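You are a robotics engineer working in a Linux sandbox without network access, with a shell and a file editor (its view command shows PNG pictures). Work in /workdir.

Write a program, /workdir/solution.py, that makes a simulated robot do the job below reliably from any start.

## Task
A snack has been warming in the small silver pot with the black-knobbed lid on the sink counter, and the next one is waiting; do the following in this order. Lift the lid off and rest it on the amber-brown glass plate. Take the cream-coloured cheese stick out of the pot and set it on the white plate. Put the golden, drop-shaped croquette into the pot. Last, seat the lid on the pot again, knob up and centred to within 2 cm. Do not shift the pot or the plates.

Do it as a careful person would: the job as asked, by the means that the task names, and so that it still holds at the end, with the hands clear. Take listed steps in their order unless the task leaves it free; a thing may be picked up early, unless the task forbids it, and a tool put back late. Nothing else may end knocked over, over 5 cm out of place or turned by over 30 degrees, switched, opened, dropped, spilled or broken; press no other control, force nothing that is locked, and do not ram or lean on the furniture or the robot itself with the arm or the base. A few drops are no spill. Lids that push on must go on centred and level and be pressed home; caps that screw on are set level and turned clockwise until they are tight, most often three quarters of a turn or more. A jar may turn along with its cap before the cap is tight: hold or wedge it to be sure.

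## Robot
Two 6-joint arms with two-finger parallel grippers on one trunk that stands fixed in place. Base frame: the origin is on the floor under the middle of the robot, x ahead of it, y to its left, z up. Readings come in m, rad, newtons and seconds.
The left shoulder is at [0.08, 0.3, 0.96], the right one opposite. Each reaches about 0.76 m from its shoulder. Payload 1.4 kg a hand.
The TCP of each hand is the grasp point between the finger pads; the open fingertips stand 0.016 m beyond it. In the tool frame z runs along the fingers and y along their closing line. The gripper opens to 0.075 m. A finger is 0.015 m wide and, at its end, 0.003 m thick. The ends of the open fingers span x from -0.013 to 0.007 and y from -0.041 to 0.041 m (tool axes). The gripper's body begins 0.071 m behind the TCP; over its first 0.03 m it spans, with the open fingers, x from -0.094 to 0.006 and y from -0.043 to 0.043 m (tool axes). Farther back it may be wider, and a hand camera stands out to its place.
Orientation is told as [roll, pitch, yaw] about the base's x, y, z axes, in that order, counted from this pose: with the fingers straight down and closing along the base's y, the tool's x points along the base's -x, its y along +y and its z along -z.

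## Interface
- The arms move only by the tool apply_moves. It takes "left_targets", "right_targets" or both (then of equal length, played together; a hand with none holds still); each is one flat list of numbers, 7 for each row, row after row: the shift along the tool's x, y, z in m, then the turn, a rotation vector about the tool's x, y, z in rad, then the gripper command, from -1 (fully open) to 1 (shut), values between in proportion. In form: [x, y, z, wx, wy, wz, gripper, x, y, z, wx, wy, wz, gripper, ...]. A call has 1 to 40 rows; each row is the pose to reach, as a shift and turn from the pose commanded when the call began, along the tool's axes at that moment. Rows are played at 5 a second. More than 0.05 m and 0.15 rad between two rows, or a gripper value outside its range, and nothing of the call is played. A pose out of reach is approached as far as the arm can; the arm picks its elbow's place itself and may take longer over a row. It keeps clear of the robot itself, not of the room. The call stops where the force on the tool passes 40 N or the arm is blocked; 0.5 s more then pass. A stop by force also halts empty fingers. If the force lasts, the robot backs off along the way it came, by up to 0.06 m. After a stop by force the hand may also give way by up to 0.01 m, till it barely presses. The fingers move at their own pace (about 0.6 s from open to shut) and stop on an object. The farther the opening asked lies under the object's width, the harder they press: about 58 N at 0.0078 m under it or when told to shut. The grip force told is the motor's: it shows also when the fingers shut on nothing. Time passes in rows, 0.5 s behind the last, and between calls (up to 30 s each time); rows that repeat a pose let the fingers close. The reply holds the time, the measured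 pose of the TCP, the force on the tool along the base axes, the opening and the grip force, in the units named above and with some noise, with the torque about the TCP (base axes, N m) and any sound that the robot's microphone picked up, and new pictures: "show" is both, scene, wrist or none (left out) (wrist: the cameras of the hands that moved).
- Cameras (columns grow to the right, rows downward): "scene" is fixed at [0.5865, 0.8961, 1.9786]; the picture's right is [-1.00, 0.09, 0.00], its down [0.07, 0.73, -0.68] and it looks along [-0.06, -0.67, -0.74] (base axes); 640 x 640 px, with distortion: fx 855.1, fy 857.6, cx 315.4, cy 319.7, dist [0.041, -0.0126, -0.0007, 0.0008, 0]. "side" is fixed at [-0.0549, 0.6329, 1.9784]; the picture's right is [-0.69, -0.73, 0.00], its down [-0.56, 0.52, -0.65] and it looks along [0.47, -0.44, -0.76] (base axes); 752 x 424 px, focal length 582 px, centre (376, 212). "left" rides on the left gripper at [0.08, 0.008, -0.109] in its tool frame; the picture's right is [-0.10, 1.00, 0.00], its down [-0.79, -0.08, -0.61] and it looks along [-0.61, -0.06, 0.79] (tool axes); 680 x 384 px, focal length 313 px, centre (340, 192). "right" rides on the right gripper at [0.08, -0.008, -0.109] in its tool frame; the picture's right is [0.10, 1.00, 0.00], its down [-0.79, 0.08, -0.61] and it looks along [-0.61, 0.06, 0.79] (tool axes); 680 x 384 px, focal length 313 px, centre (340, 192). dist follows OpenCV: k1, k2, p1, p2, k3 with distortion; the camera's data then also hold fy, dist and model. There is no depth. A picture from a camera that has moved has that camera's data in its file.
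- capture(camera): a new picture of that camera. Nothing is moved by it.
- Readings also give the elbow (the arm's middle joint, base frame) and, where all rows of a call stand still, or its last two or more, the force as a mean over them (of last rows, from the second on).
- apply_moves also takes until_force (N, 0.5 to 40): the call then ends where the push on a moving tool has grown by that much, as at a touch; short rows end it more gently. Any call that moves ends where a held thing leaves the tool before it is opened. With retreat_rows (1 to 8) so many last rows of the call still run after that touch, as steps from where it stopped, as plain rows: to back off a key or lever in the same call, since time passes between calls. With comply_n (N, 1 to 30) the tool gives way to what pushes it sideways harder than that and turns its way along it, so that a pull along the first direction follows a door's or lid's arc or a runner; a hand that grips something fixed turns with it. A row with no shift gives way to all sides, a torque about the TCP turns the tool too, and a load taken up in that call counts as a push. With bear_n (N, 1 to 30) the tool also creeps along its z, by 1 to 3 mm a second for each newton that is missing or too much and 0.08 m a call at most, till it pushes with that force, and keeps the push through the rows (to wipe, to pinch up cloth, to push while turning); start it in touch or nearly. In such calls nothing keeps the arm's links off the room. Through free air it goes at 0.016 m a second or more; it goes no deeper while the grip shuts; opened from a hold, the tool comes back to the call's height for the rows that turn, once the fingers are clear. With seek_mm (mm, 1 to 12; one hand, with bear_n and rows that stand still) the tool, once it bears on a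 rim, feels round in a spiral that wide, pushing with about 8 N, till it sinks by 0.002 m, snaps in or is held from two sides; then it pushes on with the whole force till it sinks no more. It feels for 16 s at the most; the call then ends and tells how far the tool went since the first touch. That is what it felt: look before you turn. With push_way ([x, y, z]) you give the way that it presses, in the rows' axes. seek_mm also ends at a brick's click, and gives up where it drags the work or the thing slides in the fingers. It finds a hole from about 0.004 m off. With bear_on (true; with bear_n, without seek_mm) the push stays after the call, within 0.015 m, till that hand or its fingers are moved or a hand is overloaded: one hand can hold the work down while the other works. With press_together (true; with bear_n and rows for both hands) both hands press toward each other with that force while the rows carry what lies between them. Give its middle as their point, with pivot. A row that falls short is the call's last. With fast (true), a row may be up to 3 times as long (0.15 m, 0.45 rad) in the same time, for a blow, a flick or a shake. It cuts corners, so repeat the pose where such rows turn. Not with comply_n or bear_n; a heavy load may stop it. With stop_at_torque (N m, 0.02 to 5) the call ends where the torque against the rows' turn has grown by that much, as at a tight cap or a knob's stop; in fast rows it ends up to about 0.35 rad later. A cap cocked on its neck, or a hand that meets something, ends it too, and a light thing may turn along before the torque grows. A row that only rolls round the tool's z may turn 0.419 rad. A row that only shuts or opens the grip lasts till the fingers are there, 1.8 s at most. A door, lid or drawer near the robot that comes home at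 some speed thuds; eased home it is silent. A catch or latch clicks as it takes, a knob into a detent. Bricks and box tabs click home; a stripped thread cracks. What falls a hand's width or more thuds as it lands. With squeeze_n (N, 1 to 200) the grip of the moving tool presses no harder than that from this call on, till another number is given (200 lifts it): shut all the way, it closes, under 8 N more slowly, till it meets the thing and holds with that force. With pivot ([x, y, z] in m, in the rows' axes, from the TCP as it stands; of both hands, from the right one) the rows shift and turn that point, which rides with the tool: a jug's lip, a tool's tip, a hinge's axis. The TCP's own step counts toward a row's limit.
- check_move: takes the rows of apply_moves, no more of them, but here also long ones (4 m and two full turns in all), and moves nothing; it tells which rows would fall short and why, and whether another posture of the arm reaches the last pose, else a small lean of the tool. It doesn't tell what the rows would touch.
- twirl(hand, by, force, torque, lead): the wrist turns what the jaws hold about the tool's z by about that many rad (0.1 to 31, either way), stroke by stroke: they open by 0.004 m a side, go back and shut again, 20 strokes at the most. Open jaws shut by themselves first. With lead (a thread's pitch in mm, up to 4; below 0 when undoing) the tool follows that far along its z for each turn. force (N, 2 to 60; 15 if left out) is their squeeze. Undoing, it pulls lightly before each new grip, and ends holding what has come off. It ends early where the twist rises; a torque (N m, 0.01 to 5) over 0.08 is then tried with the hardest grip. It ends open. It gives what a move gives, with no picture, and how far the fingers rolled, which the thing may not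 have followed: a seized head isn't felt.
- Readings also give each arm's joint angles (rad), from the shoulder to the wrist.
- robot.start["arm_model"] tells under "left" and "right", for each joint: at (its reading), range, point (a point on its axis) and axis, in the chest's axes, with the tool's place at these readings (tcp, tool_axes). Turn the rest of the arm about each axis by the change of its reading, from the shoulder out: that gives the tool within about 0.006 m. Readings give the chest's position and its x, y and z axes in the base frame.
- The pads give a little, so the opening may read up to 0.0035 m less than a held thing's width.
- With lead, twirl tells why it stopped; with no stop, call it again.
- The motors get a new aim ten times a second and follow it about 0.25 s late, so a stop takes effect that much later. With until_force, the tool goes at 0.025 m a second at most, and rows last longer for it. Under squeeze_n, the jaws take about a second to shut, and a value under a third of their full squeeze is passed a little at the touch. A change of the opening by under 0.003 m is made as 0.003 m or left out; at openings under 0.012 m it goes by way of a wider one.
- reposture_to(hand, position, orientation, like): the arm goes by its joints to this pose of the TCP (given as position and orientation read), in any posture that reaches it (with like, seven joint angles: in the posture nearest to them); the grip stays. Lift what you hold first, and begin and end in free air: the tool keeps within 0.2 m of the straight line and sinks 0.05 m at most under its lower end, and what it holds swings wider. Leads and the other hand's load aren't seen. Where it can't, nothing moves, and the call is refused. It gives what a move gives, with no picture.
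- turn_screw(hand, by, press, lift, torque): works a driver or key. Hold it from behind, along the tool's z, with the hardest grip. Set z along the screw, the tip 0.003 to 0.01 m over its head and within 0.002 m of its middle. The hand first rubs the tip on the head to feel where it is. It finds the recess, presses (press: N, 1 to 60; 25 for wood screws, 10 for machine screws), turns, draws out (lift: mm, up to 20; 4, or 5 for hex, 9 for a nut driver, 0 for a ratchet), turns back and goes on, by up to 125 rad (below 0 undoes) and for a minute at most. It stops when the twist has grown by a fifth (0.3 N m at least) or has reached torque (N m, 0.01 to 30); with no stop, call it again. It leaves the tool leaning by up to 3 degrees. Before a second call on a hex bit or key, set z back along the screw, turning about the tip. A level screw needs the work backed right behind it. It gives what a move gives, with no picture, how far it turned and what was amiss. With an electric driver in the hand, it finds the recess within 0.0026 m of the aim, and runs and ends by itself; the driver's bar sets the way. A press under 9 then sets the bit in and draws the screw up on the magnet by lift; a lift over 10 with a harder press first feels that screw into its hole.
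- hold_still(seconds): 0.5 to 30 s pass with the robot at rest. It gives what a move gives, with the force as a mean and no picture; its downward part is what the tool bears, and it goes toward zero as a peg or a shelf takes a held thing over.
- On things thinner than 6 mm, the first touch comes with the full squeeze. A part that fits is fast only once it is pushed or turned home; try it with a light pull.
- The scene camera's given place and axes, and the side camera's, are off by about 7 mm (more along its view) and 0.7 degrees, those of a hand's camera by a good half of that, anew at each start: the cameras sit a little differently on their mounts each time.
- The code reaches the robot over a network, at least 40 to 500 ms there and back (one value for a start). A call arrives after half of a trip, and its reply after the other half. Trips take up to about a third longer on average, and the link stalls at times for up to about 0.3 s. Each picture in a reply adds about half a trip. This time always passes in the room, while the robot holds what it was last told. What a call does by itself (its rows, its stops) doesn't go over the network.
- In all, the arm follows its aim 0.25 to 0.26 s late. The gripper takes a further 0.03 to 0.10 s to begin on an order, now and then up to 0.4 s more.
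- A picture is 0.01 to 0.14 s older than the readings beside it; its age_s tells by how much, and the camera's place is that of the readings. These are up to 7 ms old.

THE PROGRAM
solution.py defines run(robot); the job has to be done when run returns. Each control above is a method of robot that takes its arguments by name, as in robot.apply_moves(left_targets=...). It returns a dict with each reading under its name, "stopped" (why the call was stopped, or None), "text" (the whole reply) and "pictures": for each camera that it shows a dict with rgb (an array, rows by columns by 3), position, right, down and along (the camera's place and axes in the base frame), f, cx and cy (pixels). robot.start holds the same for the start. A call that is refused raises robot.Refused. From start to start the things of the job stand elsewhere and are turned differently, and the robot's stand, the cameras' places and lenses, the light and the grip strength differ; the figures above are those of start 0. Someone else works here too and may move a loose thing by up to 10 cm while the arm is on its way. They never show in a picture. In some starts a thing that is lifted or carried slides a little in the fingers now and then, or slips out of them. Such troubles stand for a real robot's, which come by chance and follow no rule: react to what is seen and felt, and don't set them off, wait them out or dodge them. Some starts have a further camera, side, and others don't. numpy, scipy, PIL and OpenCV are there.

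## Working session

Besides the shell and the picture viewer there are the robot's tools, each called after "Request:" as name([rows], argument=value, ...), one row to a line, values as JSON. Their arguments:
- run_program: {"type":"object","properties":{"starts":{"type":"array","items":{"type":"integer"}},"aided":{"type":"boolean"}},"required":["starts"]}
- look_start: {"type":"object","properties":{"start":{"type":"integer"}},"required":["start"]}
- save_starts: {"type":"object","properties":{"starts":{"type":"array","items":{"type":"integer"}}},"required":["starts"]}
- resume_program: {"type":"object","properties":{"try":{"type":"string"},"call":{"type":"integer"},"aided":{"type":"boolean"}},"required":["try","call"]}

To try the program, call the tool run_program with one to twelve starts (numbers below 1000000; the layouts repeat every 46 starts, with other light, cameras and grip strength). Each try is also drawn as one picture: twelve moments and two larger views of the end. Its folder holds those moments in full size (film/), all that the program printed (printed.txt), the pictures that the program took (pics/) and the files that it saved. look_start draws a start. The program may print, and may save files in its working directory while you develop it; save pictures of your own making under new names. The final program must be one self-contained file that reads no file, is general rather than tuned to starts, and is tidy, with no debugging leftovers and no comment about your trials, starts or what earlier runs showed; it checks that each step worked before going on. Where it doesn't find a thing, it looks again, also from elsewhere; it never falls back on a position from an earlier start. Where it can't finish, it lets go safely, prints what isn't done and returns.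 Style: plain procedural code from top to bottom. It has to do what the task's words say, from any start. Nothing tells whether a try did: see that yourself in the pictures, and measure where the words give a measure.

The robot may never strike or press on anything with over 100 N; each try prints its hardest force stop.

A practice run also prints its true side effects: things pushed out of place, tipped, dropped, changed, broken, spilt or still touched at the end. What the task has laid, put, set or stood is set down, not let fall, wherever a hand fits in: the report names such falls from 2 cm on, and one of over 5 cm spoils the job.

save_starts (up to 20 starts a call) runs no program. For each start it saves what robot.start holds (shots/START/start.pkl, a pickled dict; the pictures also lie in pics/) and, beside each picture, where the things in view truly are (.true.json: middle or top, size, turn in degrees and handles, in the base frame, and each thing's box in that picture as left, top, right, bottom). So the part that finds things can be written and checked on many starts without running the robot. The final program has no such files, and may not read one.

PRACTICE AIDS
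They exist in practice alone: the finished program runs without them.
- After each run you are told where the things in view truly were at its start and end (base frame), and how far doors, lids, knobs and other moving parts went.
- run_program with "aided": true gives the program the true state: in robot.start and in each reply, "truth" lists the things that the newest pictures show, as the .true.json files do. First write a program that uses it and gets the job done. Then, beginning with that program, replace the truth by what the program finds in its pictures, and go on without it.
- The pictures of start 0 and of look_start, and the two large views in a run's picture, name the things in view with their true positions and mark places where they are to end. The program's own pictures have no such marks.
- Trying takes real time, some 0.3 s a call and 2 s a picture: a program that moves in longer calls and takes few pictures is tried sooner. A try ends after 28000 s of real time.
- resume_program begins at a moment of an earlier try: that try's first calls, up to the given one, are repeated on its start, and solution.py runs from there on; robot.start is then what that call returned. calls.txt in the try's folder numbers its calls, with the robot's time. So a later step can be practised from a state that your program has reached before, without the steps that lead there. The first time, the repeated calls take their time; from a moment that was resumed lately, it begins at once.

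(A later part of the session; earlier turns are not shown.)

```bash
cd /workdir && ls && wc -l src/* && cat build.sh lg.sh
```

```text
build.sh
calib.pkl
calib.py
calib2.py
calib3.py
calib4.py
calib_fits.pkl
d6.pkl
det1.pkl
det1.py
ed.py
exp1.py
exp2.py
exp_lib.py
fingerfit.py
fingers.pkl
fric.py
hshape.py
kin.py
lg.sh
lib.py
mont.py
pics
pics.py
refind.py
runs
sfm.pkl
sfm.py
sfmshow.py
shape.py
shots
show_truth.py
showlog.py
solution.py
src
src_old
start0
t_col.py
t_fing.py
t_fixed.py
t_plan.py
view
vis.py
vproto.py
x_servo.py
z.py
zoom.py
   71 src/10_geometry.py
   96 src/20_shapes.py
  246 src/30_vision.py
  129 src/40_arms.py
  205 src/50_planning.py
  219 src/60_looking.py
  209 src/70_task.py
   76 src/dev.py
 1251 total
#!/bin/bash
cd /workdir; cat src/[0-9]*.py "$@" > solution.py; python -c "import ast;ast.parse(open('solution.py').read())" && wc -l solution.py
#!/bin/bash
# compact log view: lg.sh RUN [from] [to]
grep -v -e '/settle' -e '^#[0-9]* pic' -e fingers runs/$1/log.txt | sed -e 's/ lead \[[^]]*\]//' -e 's/\[ */[/g' -e 's/  */ /g' | sed -n "${2:-1},${3:-999}p" | cut -c1-190
```

```bash
cd /workdir && cat src/00* src/10* src/20* src/30*
```

```text
"""Swap the snacks in the small pot.

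The lid goes onto the amber plate, the cheese stick onto the white plate, the croquette into the pot and
the lid back onto the pot. All these things are round about an axis, so each is found by fitting the
outline of its profile to the edges in a picture. The fixed cameras tell roughly where a thing is; the
camera of the working hand measures it just before it is handled and checks the result afterwards.

Lengths are in metres, except in the tables of shapes, which are in millimetres.
"""
from types import SimpleNamespace as Record

import cv2
import numpy as np
from scipy.spatial.transform import Rotation, Slerp

# ---------------------------------------------------------------------------------------------- geometry

UP = np.array([0.0, 0.0, 1.0])


def length(vector):
    return np.linalg.norm(vector, axis=-1)


def unit(vector):
    return vector / np.maximum(length(vector), 1e-12)[..., None]


def level(heading):
    """Horizontal direction(s) for heading(s) about the vertical."""
    return np.stack([np.cos(heading), np.sin(heading), np.zeros_like(heading)], -1)


def turn(rotation_vector):
    return Rotation.from_rotvec(rotation_vector).as_matrix()


def turn_vector(matrix):
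    return Rotation.from_matrix(matrix).as_rotvec()


def angle_between(first, second):
    return np.arctan2(length(np.cross(first, second)), np.sum(first * second, -1))


def turn_onto(start, end):
    """The shortest rotation(s) taking one direction to another."""
    return turn(unit(np.cross(start, end)) * angle_between(start, end)[..., None])


def frame_on(axis):
    """A rotation whose z is the given axis."""
    x = unit(np.cross([0, 1, 0] if abs(axis[1]) < 0.9 else [1, 0, 0], axis))
    return np.column_stack([x, np.cross(axis, x), axis])


def combinations(*ranges):
    return [grid.ravel() for grid in np.meshgrid(*ranges, indexing="ij")]


def stances(tilt, step=360, span=360):
    """Ways to rest with this tilt, a step of heading apart over a span, all in degrees."""
    return [turn(heading * UP) @ turn([0, np.radians(tilt), 0]) for heading in np.radians(np.arange(0, span, step))]


def revolve(profile, count=48):
    """Rings of points for a profile of (radius, height) pairs in millimetres."""
    circle = level(np.linspace(0, 2 * np.pi, count, endpoint=False))
    return np.concatenate([radius * circle + height * UP for radius, height in profile]) / 1000


# ------------------------------------------------------------------------------------------------ things

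COUNTER = 0.92

# Pictures are read as (log brightness, log red/green, log green/blue), each against the picture's own grey.
CHANNELS = np.float32([(1 / 3, 1, 0), (1 / 3, -1, 1), (1 / 3, 0, -1)])
COLOURS = {
    "black": ((-9, -0.25, -0.25), (-0.45, 0.25, 0.25)),
    "silver": ((-0.9, -0.2, -0.2), (9, 0.2, 0.24)),
    "white": ((-0.25, -0.1, -0.02), (9, 0.16, 0.26)),
    "amber": ((-9, 0.16, 0.1), (0.4, 0.9, 1.0)),
    "gold": ((-0.9, 0.06, 0.42), (9, 0.45, 1.1)),
    "shaded gold": ((-9, 0.03, 0.36), (9, 0.45, 1.1)),
    "cream": ((-0.8, -0.08, 0.2), (9, 0.16, 0.55)),
    "shaded cream": ((-9, -0.1, 0.06), (9, 0.22, 0.6)),
}
# How the inside of an outline differs from the outside.
ANY_EDGE, DARKER, YELLOWER, REDDER = (0, 0, 0), (-1, 0, 0), (0.2, -0.3, 1), (0, 1, 1)

HANDLE = np.array([(70, 27, 60), (84, 27, 63), (97, 26, 65), (103, 18, 66), (104, 6, 66)]) / 1000
HANDLE_MIDDLE, HANDLE_HALF_SIZE = np.array([(84, 0, 63), (24, 32, 8)]) / 1000


def part(cloud, samples, colour=None, contrast=ANY_EDGE, band=(-999, 999), facing=None):
    """A convex piece of a thing. Its outline counts within the band of heights, that of a face while it is on top."""
    return Record(cloud=cloud, samples=samples, colour=colour, contrast=contrast, band=np.array(band) / 1000,
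                  facing=facing)


def distance_table(section):
    """Signed distance to a solid of revolution, by millimetres of height (from -150) and radius."""
    solid = np.zeros((300, 200), np.uint8)
    cv2.fillPoly(solid, [np.int32(np.round(section) + [0, 150])], 1)
    outside, inside = (cv2.distanceTransform(mask, cv2.DIST_L2, 5) for mask in (1 - solid, solid))
    return (outside - inside) / 1000


def new_thing(name, height, parts, section, slack, upright=(0,), fallen=(), snack=False, grips=None, **details):
    """Height is that of the thing's origin until it is handled; slack is how far a fit may turn it about its axes."""
    return Record(name=name, height=height, parts=parts, distances=distance_table(section), skin=revolve(section, 12),
                  slack=np.array(slack), upright=stances(*upright), fallen=[stances(*way) for way in fallen],
                  snack=snack, grips=grips,
                  centre=None, axes=np.eye(3), lost=True, handled=False, unchecked=False, missed_at=[], **details)


def new_lid():
    dome = [(73, 2), (73, 4), (55, 10), (35, 13), (10, 16.5)]
    stem = [(7.5, 16.5), (7.5, 29)]
    knob = [(10, 29), (16, 33), (15.5, 39), (14, 41)]
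    parts = [part(revolve(dome), 70, "silver"), part(revolve(knob), 30, "black", DARKER),
             part(revolve(stem), 12, None, DARKER, (0, 26))]
    return new_thing("lid", COUNTER + 0.0845, parts, [(0, -6), (64, -6), (64, 2)] + dome + stem + knob + [(0, 41)],
                     (0.1, 0.1, 0.001), fallen=[(17, 45), (35, 30)],
                     grips={0.036: 0}, width=0.032, square=False, squeeze=40, tilt_costs=[(0, 0), (4, 4), (10, 99)])


def new_pot():
    wall = [(64, 0), (69.5, 7.5), (69.5, 70)]
    parts = [part(revolve(wall), 80, band=(-1, 69)), part(revolve([(66.5, 75)]), 70, None, DARKER)]
    return new_thing("pot", COUNTER, parts, [(0, 0)] + wall + [(70, 75), (66, 75), (65, 4), (0, 4)],
                     (0.07, 0.07, 0.001), floor=[(60, 4), (61, 67)], brim=0.075, leeway=0.032,
                     falls=[0, 0.005, 0.01, 0.015, 0.022, 0.032], heading=0.0, handle_votes=0.0)


def new_stick():
    corners = np.column_stack(combinations(*[(-1, 1)] * 3))
    bar = np.vstack([corners * size for size in ((16, 13.5, 37.5), (13.5, 16, 37.5))]) / 1000
    parts = [part(bar, 70, "shaded cream")]
    parts += [part(bar[bar @ side == (bar @ side).max()], 28, "cream", facing=side) for side in (*np.eye(3), *-np.eye(3))]
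    return new_thing("cheese stick", COUNTER + 0.0415, parts,
                     [(0, -37.5), (16, -37.5), (16, -12), (16, 12), (16, 37.5), (0, 37.5)], (0.03, 0.03, 0.25),
                     upright=(0, 22.5, 90), fallen=[(90, 15, 180)], snack=True,
                     grips={0.018: 0, 0.024: 1.5, 0.031: 7, 0: 0.5, -0.018: 1}, width=0.032, square=True, squeeze=4,
                     tilt_costs=[(0, 0), (6, 3), (12, 99), (75, 99), (84, 4), (90, 2), (96, 4), (105, 99)])


def new_croquette():
    drop = [(11, -18), (19.5, -12), (22, -4), (20.5, 6), (3, 37)]
    return new_thing("croquette", COUNTER + 0.018, [part(revolve(drop), 50, "gold", YELLOWER)],
                     [(0, -18)] + drop + [(0, 37)], (0.05, 0.05, 0.001), fallen=[(110, 30)], snack=True,
                     grips={0.001: 0, 0.004: 1.5}, width=0.044, square=False, squeeze=4, tilt_costs=[(0, 0), (20, 1), (90, 2), (180, 6)])


def new_plate(name, radius, height, rim):
    floor = [(0, -15), (0.55 * radius, -15), (radius, 0)]
    return new_thing(name, height, [rim], floor + [(radius + 2, 0), (0.6 * radius, -22), (0, -22)], (0.07, 0.07, 0.001),
                     floor=floor, brim=0.0, leeway=0.04, falls=[0, 0.004])


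def new_things():
    return Record(
        lid=new_lid(), pot=new_pot(), stick=new_stick(), croquette=new_croquette(),
        amber=new_plate("amber plate", 90, COUNTER + 0.022, part(revolve([(52, -21), (90.5, 0)]), 70, "amber", REDDER)),
        white=new_plate("white plate", 78, COUNTER + 0.025, part(revolve([(79, 0)]), 70, "white")))


# ------------------------------------------------------------------------------------------------ vision

def new_view(picture):
    """A picture with its camera; `free` is zero where something is known to stand in the way."""
    rgb = cv2.GaussianBlur(np.float32(picture["rgb"]), (0, 0), 0.7) + 6
    image = np.log(rgb) @ CHANNELS
    image[..., 0] -= np.percentile(image[..., 0], 70)
    image[..., 1:] -= np.percentile(image[image[..., 0] > -0.3, 1:], 25, axis=0)
    return Record(rgb=rgb, image=image, free=np.ones(rgb.shape[:2], np.float32),
                  origin=np.array(picture["position"], float),
                  axes=Rotation.from_matrix([picture["right"], picture["down"], picture["along"]]).as_matrix(),
                  focal=np.array([picture["f"], picture.get("fy", picture["f"])]),
                  middle=np.array([picture["cx"], picture["cy"]]) - 0.5,
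                  distortion=picture.get("dist"))


def project(view, points):
    local = (points - view.origin) @ view.axes.T
    depth = np.maximum(local[..., 2], 0.01)
    x, y = local[..., 0] / depth, local[..., 1] / depth
    if view.distortion is not None:
        k1, k2, p1, p2, k3 = view.distortion
        square = np.minimum(x * x + y * y, 1)
        gain = 1 + square * (k1 + square * (k2 + square * k3))
        x, y = (x * gain + 2 * p1 * x * y + p2 * (square + 2 * x * x),
                y * gain + 2 * p2 * x * y + p1 * (square + 2 * y * y))
    return np.stack([x, y], -1) * view.focal + view.middle


def sample(image, pixels):
    return cv2.remap(image, np.float32(pixels), None, cv2.INTER_LINEAR, borderMode=cv2.BORDER_CONSTANT)


def silhouette(view, clouds):
    """The pixels covered by convex clouds of points."""
    covered = np.zeros(view.free.shape, np.uint8)
    for cloud in clouds:
        cv2.fillConvexPoly(covered, cv2.convexHull(np.int32(project(view, cloud).round())), 1)
    return covered


def without(view, covered, border=2):
    """The view with these pixels left out."""
    covered = cv2.dilate(covered, np.ones((2 * border + 1,) * 2, np.uint8))
    return Record(**{**vars(view), "free": view.free * (covered == 0)})


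def outline(view, piece, centre, axes):
    """Evenly spaced points of a part's outline, relative to the centre, and their normals in the picture."""
    cloud = piece.cloud @ axes.T
    pixels = project(view, centre + cloud)
    hull = cv2.convexHull(np.float32(pixels), returnPoints=False)[:, 0]
    after = np.append(hull[1:], hull[0])
    sides = pixels[after] - pixels[hull]
    spans = length(sides) + 1e-9
    ends = np.cumsum(spans)
    stops = (np.arange(piece.samples) + 0.5) / piece.samples * ends[-1]
    side = np.searchsorted(ends, stops)
    back = ((ends[side] - stops) / spans[side])[:, None]
    points = back * cloud[hull[side]] + (1 - back) * cloud[after[side]]
    counted = (points @ axes[:, 2] > piece.band[0]) & (points @ axes[:, 2] < piece.band[1])
    return points[counted], (sides[:, ::-1] * [1, -1] / spans[:, None])[side[counted]]


def outlines(view, parts, centre, axes):
    """Each part that shows in this pose, with its outline."""
    for piece in parts:
        if piece.facing is not None:
            normal = axes @ piece.facing
            if normal[2] < 0.65 or normal @ unit(view.origin - centre - axes @ piece.cloud[0]) < 0.1:
                continue
        points, normals = outline(view, piece, centre, axes)
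        if len(points):
            yield piece, points, normals


def colour_match(values, colour):
    low, high = np.float32(COLOURS[colour])
    return np.exp(-length((values - np.clip(values, low, high)) / np.float32([0.25, 0.07, 0.07])) ** 2)


def colour_share(view, colour, rings):
    """For each outline in the picture, the share of its inside that has the colour."""
    if colour is None:
        return 1.0
    middle = rings.mean(1, keepdims=True)
    pixels = middle + (rings - middle) * np.resize([0.8, 0.6, 0.35], rings.shape[1])[:, None]
    match, free = colour_match(sample(view.image, pixels), colour), sample(view.free, pixels)
    return (match * free).sum(1) / np.maximum(free.sum(1), 0.2 * free.shape[1])


def colour_patches(view, colour, radius, reach):
    """For each pixel, how clearly a patch of this colour and about this radius lies within reach of it."""
    if colour is None:
        return np.zeros_like(view.free)
    match = colour_match(view.image, colour) * view.free
    inner, outer = (cv2.blur(match, (int(span * radius) | 1,) * 2) for span in (1.4, 6))
    return cv2.dilate(inner - 0.7 * outer, np.ones((int(2 * reach) | 1,) * 2, np.uint8))


def edge_field(view, contrast, blur):
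    """Smoothed directions of the picture's edges; with ANY_EDGE their angles are doubled to drop the sign."""
    across, down = (cv2.Sobel(view.image, cv2.CV_32F, *order) / 8 for order in ((1, 0), (0, 1)))
    free = view.free[..., None]
    if contrast == ANY_EDGE:
        weights = np.float32([1, 2, 2])
        terms = (across ** 2 - down ** 2, 2 * across * down, across ** 2 + down ** 2)
        tensor = cv2.GaussianBlur(np.dstack([term @ weights for term in terms]), (0, 0), 0.8)
        tensor = cv2.GaussianBlur(tensor / (tensor[..., 2:] + 0.03 ** 2) * free, (0, 0), blur)
        return np.float32(tensor[..., :2] / (tensor[..., 2:] + 0.35 / blur))
    weights = np.float32(contrast)
    slope = cv2.GaussianBlur(np.dstack([across @ weights, down @ weights]) * free, (0, 0), blur)
    return np.float32(-slope / np.hypot(length(slope), 0.1 / blur)[..., None])


def rough_scores(view, fields, parts, centre, axes, shifts, turns):
    """How well the shape matches when it is shifted and turned a little in each of many ways."""
    agreement, count, tint = np.zeros(len(shifts)), 1e-9, 1.0
    for piece, points, normals in outlines(view, parts, centre, axes):
        pixels = project(view, centre + shifts[:, None] + points @ turns.transpose(0, 2, 1))
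        if piece.contrast == ANY_EDGE:
            normals = np.column_stack([normals[:, 0] ** 2 - normals[:, 1] ** 2, 2 * normals.prod(1)])
        agreement += (sample(fields[piece.contrast], pixels) * normals).sum((1, 2))
        count += 0.7 * sample(view.free, pixels).sum(1) + 0.3 * len(points)
        tint *= colour_share(view, piece.colour, pixels[:, ::2])
    return agreement / count * tint


def scan(view, fields, parts, near, spread, ways, radius, step):
    """Rough matches, best first, at the likeliest spots within a horizontal and a vertical spread around a place."""
    cell = 16 * step
    rows, columns = view.free.shape
    u, v, distance = combinations(np.arange(0, columns + cell / 2, cell), np.arange(-cell, rows + cell / 2, cell),
                                  length(near - view.origin) * 1.06 ** np.arange(-16, 17))
    rays = np.column_stack([(np.column_stack([u, v]) - view.middle) / view.focal, np.ones(len(u))])
    anchors = view.origin + distance[:, None] * unit(rays @ view.axes)
    offsets = np.column_stack(combinations(*[np.arange(-7.5, 8) * step] * 2)) / view.focal @ view.axes[:2]

    def within(points, margin):
        away = points - near
        return (length(away[:, :2]) < spread[0] + margin) & (abs(away[:, 2]) < spread[1] + margin)

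    anchors, most = anchors[within(anchors, 0.7 * distance * cell / view.focal[0])], 2400 // int(len(ways) ** 1.25)
    if len(anchors) > most:
        u, v = np.int32(np.clip(project(view, anchors), 0, (columns - 1, rows - 1))).T
        promise = colour_patches(view, parts[-1].colour, radius, radius + cell / 2)[v, u]
        anchors = anchors[np.argsort(0.1 * length((anchors - near) / np.repeat(spread, (2, 1))) - promise)[:most]]
    matches = []
    for anchor in anchors:
        depth = (anchor - view.origin) @ view.axes[2]
        shifts = depth * offsets[within(anchor + depth * offsets, 0.02 * depth)]
        for axes in ways if len(shifts) else ():
            scores = rough_scores(view, fields, parts, anchor, axes, shifts, np.eye(3)[None])
            matches.append(Record(score=scores.max(), centre=anchor + shifts[scores.argmax()], axes=axes))
    return sorted(matches, key=lambda match: -match.score)


def home_in(view, fields, parts, match, size, slack):
    """Improve a rough match by drawing ever closer variations of its place and stance."""
    sight = match.centre - view.origin
    shifts = frame_on(unit(sight)).T * [[0.12 * size], [0.12 * size], [0.06 * length(sight)]]
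    turns = (match.axes * slack).T
    random = np.random.default_rng(0)
    mean, covariance, centre, axes = np.zeros(6), np.eye(6), match.centre, match.axes
    for _ in range(6):
        drawn = random.multivariate_normal(mean, covariance, 300)
        change = drawn - mean
        scores = rough_scores(view, fields, parts, centre, axes, change[:, :3] @ shifts, turn(change[:, 3:] @ turns))
        best = drawn[np.argsort(-scores * np.exp(-0.02 * length(drawn[:, 3:]) ** 2))[:20]]
        mean, covariance = best[:8].mean(0), np.cov(best.T) + 0.1 * covariance
        centre, axes = match.centre + mean[:3] @ shifts, turn(mean[3:] @ turns) @ match.axes
    return centre, axes


def nearest_edges(view, pixels, normals, contrast, reach):
    """For each point of an outline: the offset of the best edge along its normal, and that edge's quality."""
    steps = np.arange(-np.ceil(reach) - 2, np.ceil(reach) + 3)
    lines = pixels[:, None] + steps[:, None] * normals[:, None]
    tangents = (normals[:, ::-1] * [1, -1])[:, None]
    strips = np.array([sample(view.rgb, lines + shift * tangents) for shift in (-1.5, 0, 1.5)])
    before, middle, after = strips / (strips.mean((0, 2))[:, None] + 1) @ CHANNELS
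    values = (before + middle + after) / 3
    across, along = (values[:, :-2] - values[:, 2:]) / 2, (before - after)[:, 2:-2] / 3
    if contrast == ANY_EDGE:
        across, along = length(across * [1, 1.5, 1.5]), length(along * [1, 1.5, 1.5])
    else:
        across, along = np.maximum(across @ contrast, 0), along @ contrast
    free = sample(view.free, lines) > 0.99
    free = free[:, :-4] & free[:, 4:]
    inner, strength, outer, steps = across[:, :-2], across[:, 1:-1], across[:, 2:], steps[2:-2]
    power = strength ** 2
    quality = power / (power + 0.03 ** 2) * power / (power + 2 * along ** 2 + 1e-9)
    quality *= (strength >= inner) & (strength > outer) & free
    best = np.arange(len(pixels)), np.argmax(quality * strength ** 0.3 * np.exp(-(steps / reach) ** 2), 1)
    fraction = np.clip(0.5 * (inner - outer) / np.minimum(inner - 2 * strength + outer, -1e-6), -0.5, 0.5)
    return (steps + fraction)[best], quality[best], free[:, len(steps) // 2]


def fit(view, parts, centre, axes, expected, reaches):
    """Pull the shape's outline onto the picture's edges; the score tells how much of it is borne out."""
    stiffness = expected.give ** -2.0
    for reach in reaches:
        traced, tint = [], 1.0
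        for piece, points, normals in outlines(view, parts, centre, axes):
            pixels = project(view, centre + points)
            traced.append((points, normals, pixels, *nearest_edges(view, pixels, normals, piece.contrast, reach)))
            tint *= np.mean(colour_share(view, piece.colour, pixels[None]))
        if not traced:
            return Record(centre=centre, axes=axes, shown=0.0, score=0.0)
        points, normals, pixels, offsets, quality, visible = map(np.concatenate, zip(*traced))
        slopes = np.column_stack([((project(view, centre + points + 1e-4 * motion) - pixels) * normals).sum(1) / 1e-4
                                  for motion in (*np.eye(3), *np.cross(axes.T[:, None], points))])
        pull = stiffness * np.append(expected.centre - centre, turn_vector(axes.T @ expected.axes))
        change = np.zeros(6)
        for scale in np.maximum(reach / np.array([1, 2, 3]), 0.6):
            weighted = slopes.T * quality / (1 + ((offsets - slopes @ change) / scale) ** 2) ** 2
            change = np.linalg.solve(weighted @ slopes + np.diag(stiffness), weighted @ offsets + pull)
        centre, axes = centre + change[:3], axes @ turn(change[3:])
    borne_out = quality * visible * np.exp(-((offsets - slopes @ change) / 1.3) ** 2)
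    return Record(centre=centre, axes=axes, shown=visible.mean(), tint=tint,
                  score=tint * borne_out.mean() / max(visible.mean(), 0.35))


def best_of(fits):
    return max(fits, key=lambda found: found.score)


def find(view, parts, near, spread, ways, slack):
    """The best fit of a shape around a place, turned by about the slack at most from one of the given ways."""
    size = max(abs(piece.cloud[:, :2]).max() for piece in parts)
    radius = size / length(near - view.origin) * view.focal[0]
    step = float(np.clip(radius / 20, 1.5 if len(ways) < 5 else max(1.5, radius / 8), 5))
    fields = {contrast: edge_field(view, contrast, step) for contrast in {piece.contrast for piece in parts}}
    give = np.append(np.repeat(spread, (2, 1)) / 6, slack / 2)
    fits, tried = [Record(centre=near, axes=ways[0], shown=0.0, score=0.0)], []
    for match in scan(view, fields, parts, near, spread, ways, radius, step):
        pixel = project(view, match.centre)
        if sum(length(pixel - other) < 4 * step for other in tried) < 3:
            tried.append(pixel)
            fits.append(fit(view, parts, *home_in(view, fields, parts, match, size, slack),
                            Record(centre=near, axes=match.axes, give=give), (step + 1.5, 3, 2, 1.5)))
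        if len(tried) == 6 + len(ways) // 2:
            break
    return best_of(fits)

cat: 'src/00*': No such file or directory
```

```bash
cd /workdir && cat src/40* src/50*
```

```text
# -------------------------------------------------------------------------------------------------- arms

OPEN, GRASP_ROOM, RELEASE_ROOM = 0.075, 0.015, 0.01
# The point of the tool that is brought to the middle of what it grips.
PINCH = np.array([-0.001, 0.0, 0.006])
RESTING_PLACE, RESTING_PITCH = np.array([0.2, 0.0, 0.14]), 0.55
FINGERS_DOWN = np.diag([-1.0, 1.0, -1.0])
SHOULDER_OFFSET, UPPER_ARM, FOREARM, WRIST_LINK, ELBOW_OFFSET = 0.02, 0.264, 0.2523, 0.0738, 0.2401
WRIST_TO_TCP = np.array([0.0438, 0.0, 0.1666])
LONGEST_SPAN = 0.511
LEAD_LIMITS = (-0.008, -0.008, -0.008), (0.008, 0.008, 0.018)
# The hand truly stands turned against its readings by a small twist about this point of the tool.
TWIST_PIVOT = np.array([0.066, 0.0, -0.11])
# Along a finger: the tool's z, the x of its back and its thickness. Its front lies at x = 6.
FINGER = np.array([(-60, -58, 27), (-35, -40, 18), (-9, -25, 7.7), (8, -13, 4.3), (16.8, -5, 2.7)])


def hand_axes(heading, pitch):
    """Tool axes with the fingers swung forward from straight down by the pitch, closing horizontally."""
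    return turn(np.multiply.outer(heading, UP)) @ turn(np.multiply.outer(pitch, [0, -1, 0])) @ FINGERS_DOWN


def twisted(position, axes, twist):
    turned = axes @ turn(twist)
    return position + (axes - turned) @ TWIST_PIVOT, turned


def true_pose(arm):
    return twisted(*arm.reading, arm.twist)


def bearing(arm, point):
    return np.arctan2(point[1] - arm.base[1], point[0] - arm.base[0])


def take_readings(arm, reply):
    arm.reading = (np.array(reply[arm.side + "_position"], float),
                   Rotation.from_euler("xyz", reply[arm.side + "_orientation"]).as_matrix() @ FINGERS_DOWN)
    arm.gap = reply[arm.side + "_finger_gap"]


def new_arm(start, side):
    arm = Record(side=side, base=np.array([0.06, 0.3 if side == "left" else -0.3, 0.96]), opening=OPEN, load=None,
                 twist=np.zeros(3), twist_doubt=np.diag(np.radians([2.5, 3.5, 3.5]) ** 2), mounts=[], parked=False)
    take_readings(arm, start)
    position, axes = arm.command = arm.goal = arm.reading
    view = new_view(start["pictures"][side])
    arm.lens_origin, arm.lens_axes = (view.origin - position) @ axes, view.axes @ axes
    return arm


def spare_reach(arm, positions, axes):
    """How much farther the arm could stretch in each pose; negative where it cannot take the pose."""
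    positions, axes = twisted(positions, axes, -arm.twist)
    wrist = positions - axes @ WRIST_TO_TCP - arm.base
    outward, fingers = unit(wrist * [1, 1, 0]), axes[..., 2]
    pitch = np.arctan2((fingers * outward).sum(-1), -fingers[..., 2])
    ahead = length(wrist[..., :2]) - SHOULDER_OFFSET - WRIST_LINK * np.sin(pitch)
    above = wrist[..., 2] + WRIST_LINK * np.cos(pitch)
    span = np.hypot(ahead, above)
    elbow = np.arccos(np.clip((span ** 2 - UPPER_ARM ** 2 - FOREARM ** 2) / (2 * UPPER_ARM * FOREARM), -1, 1))
    shoulder = np.arctan2(ahead, above) - np.arctan2(FOREARM * np.sin(elbow), UPPER_ARM + FOREARM * np.cos(elbow))
    wrist_bend = np.pi - pitch - shoulder - elbow - ELBOW_OFFSET
    wrist_swing = (fingers * np.cross(UP, outward)).sum(-1)
    roll = angle_between(-np.cos(pitch)[..., None] * outward - np.sin(pitch)[..., None] * UP, axes[..., 0])
    allowed = (elbow < 2.7) & (shoulder > -1.4) & (abs(wrist_bend) < 1.48) & (abs(wrist_swing) < 0.9) & (roll < 1.98)
    return np.where(allowed, LONGEST_SPAN - span, -1.0)


def leaned_into_reach(arm, positions, axes):
    """The same tool axes, swung outward just as far as each position needs."""
    hinges = np.cross(unit((positions - arm.base) * [1, 1, 0]), UP)
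    leaned, pending = axes.copy(), np.arange(len(axes))
    for angle in np.radians(np.arange(0, 60)):
        trial = turn(angle * hinges[pending]) @ axes[pending]
        reached = spare_reach(arm, positions[pending], trial) > 0.003
        leaned[pending[reached]] = trial[reached]
        pending = pending[~reached]
        if not len(pending):
            break
    return leaned


def play(job, arm, positions, axes, **options):
    """Send one row for each pose. Raises RuntimeError if the move is cut short."""
    for first in range(0, len(positions), 40):
        origin, frame = arm.command
        places, turns = positions[first:first + 40], axes[first:first + 40]
        rows = np.column_stack([(places - origin) @ frame, turn_vector(frame.T @ turns),
                                np.full(len(places), 1 - 2 * arm.opening / OPEN)])
        reply = job.robot.apply_moves(**{arm.side + "_targets": rows.ravel().tolist()}, **options)
        take_readings(arm, reply)
        arm.command = places[-1], turns[-1]
        if reply["stopped"] or "out of reach" in reply["text"]:
            arm.command = arm.goal = arm.reading
            raise RuntimeError(f"the {arm.side} hand stopped short: {reply['stopped'] or 'out of reach'}")


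def follow(job, arm, positions, axes, pace):
    """Move smoothly through true poses, by at most `pace` a row."""
    positions, axes = twisted(np.array(positions), np.array(axes), -arm.twist)
    arm.goal, arm.parked = (positions[-1], axes[-1]), False
    positions, turns = np.vstack([arm.command[0], positions]), Rotation.from_matrix([arm.command[1], *axes])
    legs = np.maximum(length(np.diff(positions, axis=0)) / pace, (turns[:-1].inv() * turns[1:]).magnitude() / 0.11)
    marks = np.append(0, np.cumsum(legs + 1e-6))
    share = np.linspace(0, 1, int(1.5 * marks[-1]) + 3)[1:]
    stops = np.minimum(share ** 2 * (3 - 2 * share), 1) * marks[-1]
    play(job, arm, np.column_stack([np.interp(stops, marks, values) for values in positions.T]),
         Slerp(marks, turns)(stops).as_matrix())


def settle(job, arm, position, tolerance=0.002):
    """The soft joints stick short of their command: lead it on in small pulses until the hand is at the position."""
    axes = arm.goal[1]
    goal = position - (true_pose(arm)[0] - arm.reading[0])
    arm.goal, lead = (goal, axes), arm.command[0] - goal
    for _ in range(7):
        miss = goal - arm.reading[0]
        last, lead = lead, np.clip(lead + 0.85 * miss, *LEAD_LIMITS)
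        if length((lead - last) * [1, 1, 0.8]) < 0.85 * tolerance:
            return
        play(job, arm, goal + np.outer([1, 1, 0.5], lead), np.array([axes] * 3))


def set_opening(job, arm, opening, rows=3, **options):
    arm.opening = opening
    play(job, arm, np.array([arm.command[0]] * rows), np.array([arm.command[1]] * rows), **options)


# ---------------------------------------------------------------------------------------------- planning

COST_LIMIT = 45.0


def distance_to(thing, points):
    local = (points - thing.centre) @ thing.axes
    height, radius = 1000 * local[..., 2] + 150.5, 1000 * np.hypot(local[..., 0], local[..., 1])
    return thing.distances[np.int32(np.clip(height, 0, 299)), np.int32(np.minimum(radius, 199))]


def distance_to_handles(pot, points):
    beyond = abs(abs((points - pot.centre) @ turn(pot.heading * UP)) - HANDLE_MIDDLE) - HANDLE_HALF_SIZE
    return length(np.maximum(beyond, 0))


def finger_edges(gap, heights):
    """Points on the three long edges of each finger, in the tool's frame."""
    back, thickness = (np.interp(heights, FINGER[:, 0], FINGER[:, column]) for column in (1, 2))
    front, inside = np.full(len(heights), 6), np.full(len(heights), 500 * gap)
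    edges = np.vstack([np.column_stack([x, y, heights])
                       for x, y in ((front, inside), (front, inside + thickness), (back, inside))]) / 1000
    return [edges, edges * [1, -1, 1]]


def hand_spheres(arm, gap):
    """Centres and radii of spheres that stand for the fingers, the hand's front, and the camera on its stalk."""
    camera = arm.lens_origin - 0.006 * arm.lens_axes[2]
    groups = [(np.vstack(finger_edges(gap, np.linspace(-60, 16.8, 14))), 0.0),
              (np.column_stack(combinations([-0.012], [-0.03, 0, 0.03], np.arange(-0.22, -0.07, 0.02))), 0.02),
              (np.linspace(camera * [0, 1, 1], camera, 6), 0.008), (camera[None], 0.018)]
    return np.vstack([centres for centres, _ in groups]), np.concatenate([[r] * len(centres) for centres, r in groups])


def clearance(job, arm, positions, axes, gaps, carried=None, cargo=np.zeros((0, 3))):
    """For each pose, the least distance from the hand and its cargo points to the counter and the things on it."""
    shut, radii = hand_spheres(arm, 0.0)
    spreads = hand_spheres(arm, 1.0)[0] - shut
    points = positions[:, None] + np.vstack([shut, cargo]) @ axes.transpose(0, 2, 1)
    points[:, :len(shut)] += np.reshape(gaps, (-1, 1, 1)) * spreads @ axes.transpose(0, 2, 1)
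    points[:, :len(shut), 2] += 0.004 * (shut[:, 2] > -0.01)  # the fingertips may come close to a floor
    room = points[..., 2] - COUNTER
    for thing in vars(job.things).values():
        if thing.centre is not None and thing is not carried and length(positions - thing.centre).min() < 0.36:
            room = np.minimum(room, distance_to(thing, points))
            if thing is job.things.pot:
                room = np.minimum(room, distance_to_handles(thing, points))
    return (room - np.append(radii, np.zeros(len(cargo)))).min(1)


def cheapest_pose(job, arm, positions, axes, gaps, costs, carried=None, limit=COST_LIMIT):
    """The pose that best combines its own cost, room to spare and an easy stretch; None if none is under the limit."""
    spare = spare_reach(arm, positions, axes)
    possible = (spare > 0) & (positions[:, 2] + axes[:, 2] @ arm.lens_origin > COUNTER + 0.015)
    costs = np.where(possible, costs + (np.maximum(0.016 - spare, 0) / 0.01) ** 2, np.inf)
    gaps, order, best = np.broadcast_to(gaps, len(costs)), np.argsort(costs), None
    for first in range(0, len(order), 200):
        batch = order[first:first + 200]
        batch = batch[costs[batch] < limit]
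        if not len(batch):
            break
        room = clearance(job, arm, positions[batch], axes[batch], gaps[batch], carried)
        totals = np.where(room > 0.002, costs[batch] + (np.maximum(0.012 - room, 0) / 0.004) ** 2, np.inf)
        if totals.min() < limit:
            limit, index = totals.min(), batch[totals.argmin()]
            best = Record(arm=arm, position=positions[index], axes=axes[index], gap=gaps[index], cost=limit)
    return best


def rolled_hands(heading, swerves, pitches, rolls):
    """Tool axes for all combinations of these angles in degrees, with a cost for the awkward ones."""
    swerves, pitches, rolls = np.radians(combinations(swerves, pitches, rolls))
    return hand_axes(heading + swerves, pitches) @ turn(np.outer(rolls, UP)), (swerves / 0.4) ** 2 + (rolls / 0.8) ** 2


def grasp_options(job, arm, thing):
    """For each pitch and each place along the thing, the best grasp that closes about across its axis."""
    axis = thing.axes[:, 2]
    for pitch in range(12, 90, 4):
        axes, costs = rolled_hands(bearing(arm, thing.centre), range(-48, 49, 6), [pitch], range(-100, 101, 5))
        closing = abs(axes[..., 1] @ thing.axes)
        across = closing[:, 2] < 0.5
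        axes, costs, closing = axes[across], costs[across], closing[across]
        widths = thing.width * (0.2 + 0.8 * closing.sum(1) if thing.square else 1 + closing[:, 2])
        costs += ((pitch - 30) / 45) ** 2 + 20 * closing[:, 2] + (widths - thing.width) / 0.008
        for grip_at, grip_cost in thing.grips.items():
            grasp = cheapest_pose(job, arm, thing.centre + grip_at * axis - axes @ PINCH, axes,
                                  np.minimum(widths + GRASP_ROOM, OPEN),
                                  costs + grip_cost + 60 * abs(grip_at) * length(axis[:2]))
            if grasp:
                yield Record(grip_at=grip_at, **vars(grasp))


def load_of(thing, position, axes, gap):
    """The thing as it lies in the frame of a tool with this pose."""
    return Record(thing=thing, centre=(thing.centre - position) @ axes, axes=axes.T @ thing.axes, gap=gap)


def load_skin(load):
    return load.centre + load.thing.skin @ load.axes.T


def plan_placing(job, arm, load, target, limit=COST_LIMIT):
    """The best pose of the hand in which its load rests on the target, or hangs as near over it as the hand allows."""
    thing, outward, axis = load.thing, bearing(arm, target.centre), load.axes[:, 2]
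    free, costs = rolled_hands(outward, range(-40, 41, 8), range(10, 90, 4), [-80, -40, 0, 40, 80])
    pointing = free @ axis
    squared = unit(np.where(abs(pointing[:, 2:]) > 0.7, pointing * UP, pointing * [1, 1, 0]))
    close = angle_between(pointing, squared) < 0.4
    axes = np.concatenate([free, (turn_onto(pointing, squared) @ free)[close]])
    tilts = np.degrees(angle_between(axes @ axis, UP))
    costs = np.append(costs, costs[close]) + np.interp(tilts, *np.transpose(thing.tilt_costs))
    cheap = np.argsort(costs)[:max(np.sum(costs < limit), 1)]
    distinct = cheap[np.unique(np.round(axes[cheap] / 0.04).reshape(-1, 9), axis=0, return_index=True)[1]]
    axes, costs = axes[distinct], costs[distinct]

    ring = target.leeway * level(outward + np.arange(8) * np.pi / 4)
    spots, falls = np.vstack([np.zeros(3), ring / 2, ring]), np.array(target.falls)
    if thing is job.things.lid:
        spots, falls = spots[:1], falls[:1]
    skins = thing.skin @ load.axes.T @ axes.transpose(0, 2, 1) + spots[:, None, None]
    floor = np.interp(1000 * np.hypot(skins[..., 0], skins[..., 1]), *np.transpose(target.floor)) / 1000
    heights = (floor - skins[..., 2]).max(-1)
    fall, spot, way = combinations(falls, range(len(spots)), range(len(axes)))
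    perched = heights[spot, way] - heights[0, way]
    costs = costs[way] + (length(spots[spot]) / 0.028) ** 2 + ((fall + perched) / 0.008) ** 2
    positions = target.centre + spots[spot] + np.outer(heights[spot, way] + fall, UP) - (axes @ load.centre)[way]
    cheap = costs < limit
    return cheapest_pose(job, arm, positions[cheap], axes[way[cheap]], load.gap + RELEASE_ROOM, costs[cheap], thing, limit)


def plan_grasp(job, arms, thing, target):
    """The grasp that serves best both to take the thing and to set it down on the target."""
    options = sorted((grasp for arm in arms for grasp in grasp_options(job, arm, thing)), key=lambda grasp: grasp.cost)
    best = None
    for limit in (COST_LIMIT / 6, COST_LIMIT / 3, COST_LIMIT):
        for grasp in options:
            load = load_of(thing, grasp.position, grasp.axes, grasp.gap - GRASP_ROOM)
            placing = grasp.cost < limit and plan_placing(job, grasp.arm, load, target, limit - grasp.cost)
            if placing:
                best, limit = grasp, grasp.cost + placing.cost
        if best:
            return best
    raise RuntimeError(f"no way to take the {thing.name} to the {target.name}")


def travel(job, arm, position, axes):
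    """Go to a pose along a straight track, rising over whatever stands in the way of the hand or its load."""
    start, start_axes = twisted(*arm.goal, arm.twist)
    count = int(max(length(position - start) / 0.015, length(turn_vector(start_axes.T @ axes)) / 0.1)) + 2
    line = np.linspace(start, position, count)
    turns = Slerp([0, 1], Rotation.from_matrix([start_axes, axes]))(np.linspace(0, 1, count)).as_matrix()
    index, lift = combinations(np.arange(count), np.arange(0, 0.2, 0.01))
    raised = line[index] + lift[:, None] * UP
    cargo = (arm.load.thing, load_skin(arm.load)) if arm.load else ()
    room = clearance(job, arm, raised, leaned_into_reach(arm, raised, turns[index]), arm.gap, *cargo).reshape(count, -1)
    wanted = np.minimum.reduce([np.full(count, 0.022), room[0, 0] - 0.003 + 0.4 * length(line - start),
                                room[-1, 0] - 0.003 + 0.4 * length(line - position)])
    lifts = ((room < wanted[:, None]) * (lift.reshape(count, -1) + 0.01)).max(1)
    lifts = (lifts - np.maximum(length((line[:, None] - line)[..., :2]) - 0.03, 0)).max(1)
    raised = line + lifts[:, None] * UP
    follow(job, arm, [*raised, position], [*leaned_into_reach(arm, raised, turns), axes], 0.025 if arm.load else 0.04)


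def shift_straight(job, arm, position, axes):
    """Go slowly along a straight line, with the fingers swung outward only where the reach demands it."""
    line = np.linspace(twisted(*arm.goal, arm.twist)[0], position, 7)[1:]
    follow(job, arm, line, [*leaned_into_reach(arm, line[:-1], np.array([axes] * 5)), axes], 0.012)


def reachable_pose(arm, position, axes):
    return position, leaned_into_reach(arm, position[None], axes[None])[0]


def viewpoint(job, arm, point, distance, slope, swerve=0.0):
    """A free pose from which the hand's camera sees the point from about this distance and downward slope."""
    distances, slopes = combinations(distance + np.arange(-0.04, 0.6, 0.02), np.radians(np.arange(10, 76, 3)))
    heading = bearing(arm, point) + swerve
    lenses = point - distances[:, None] * (np.outer(np.cos(slopes), level(heading)) - np.outer(np.sin(slopes), UP))
    axes = hand_axes(heading, np.radians(66) - slopes)
    positions = lenses - axes @ arm.lens_origin
    usable = (spare_reach(arm, positions, axes) > 0.008) & (clearance(job, arm, positions, axes, OPEN) > 0.035)
    if not usable.any():
        raise RuntimeError(f"the {arm.side} hand finds no place to look from")
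    best = np.where(usable, ((distances - distance) / 0.1) ** 2 + ((slopes - slope) / 0.2) ** 2, np.inf).argmin()
    return positions[best], axes[best]


def raise_over_counter(job, arm):
    """Bring the hand up close to the body, clear of the counter's edge, and then to its resting place."""
    position = arm.reading[0]
    heading = bearing(arm, position)
    risen = arm.base + min(length((position - arm.base)[:2]), 0.3) * level(heading) + 0.09 * UP
    if position[2] < risen[2]:
        follow(job, arm, *zip(reachable_pose(arm, risen, hand_axes(heading, 0.3))), 0.04)
    follow(job, arm, [arm.base + RESTING_PLACE], [hand_axes(0.0, RESTING_PITCH)], 0.04)
    arm.parked = True


def park(job, arm):
    if not arm.parked:
        travel(job, arm, arm.base + RESTING_PLACE, hand_axes(0.0, RESTING_PITCH))
        arm.parked = True
```

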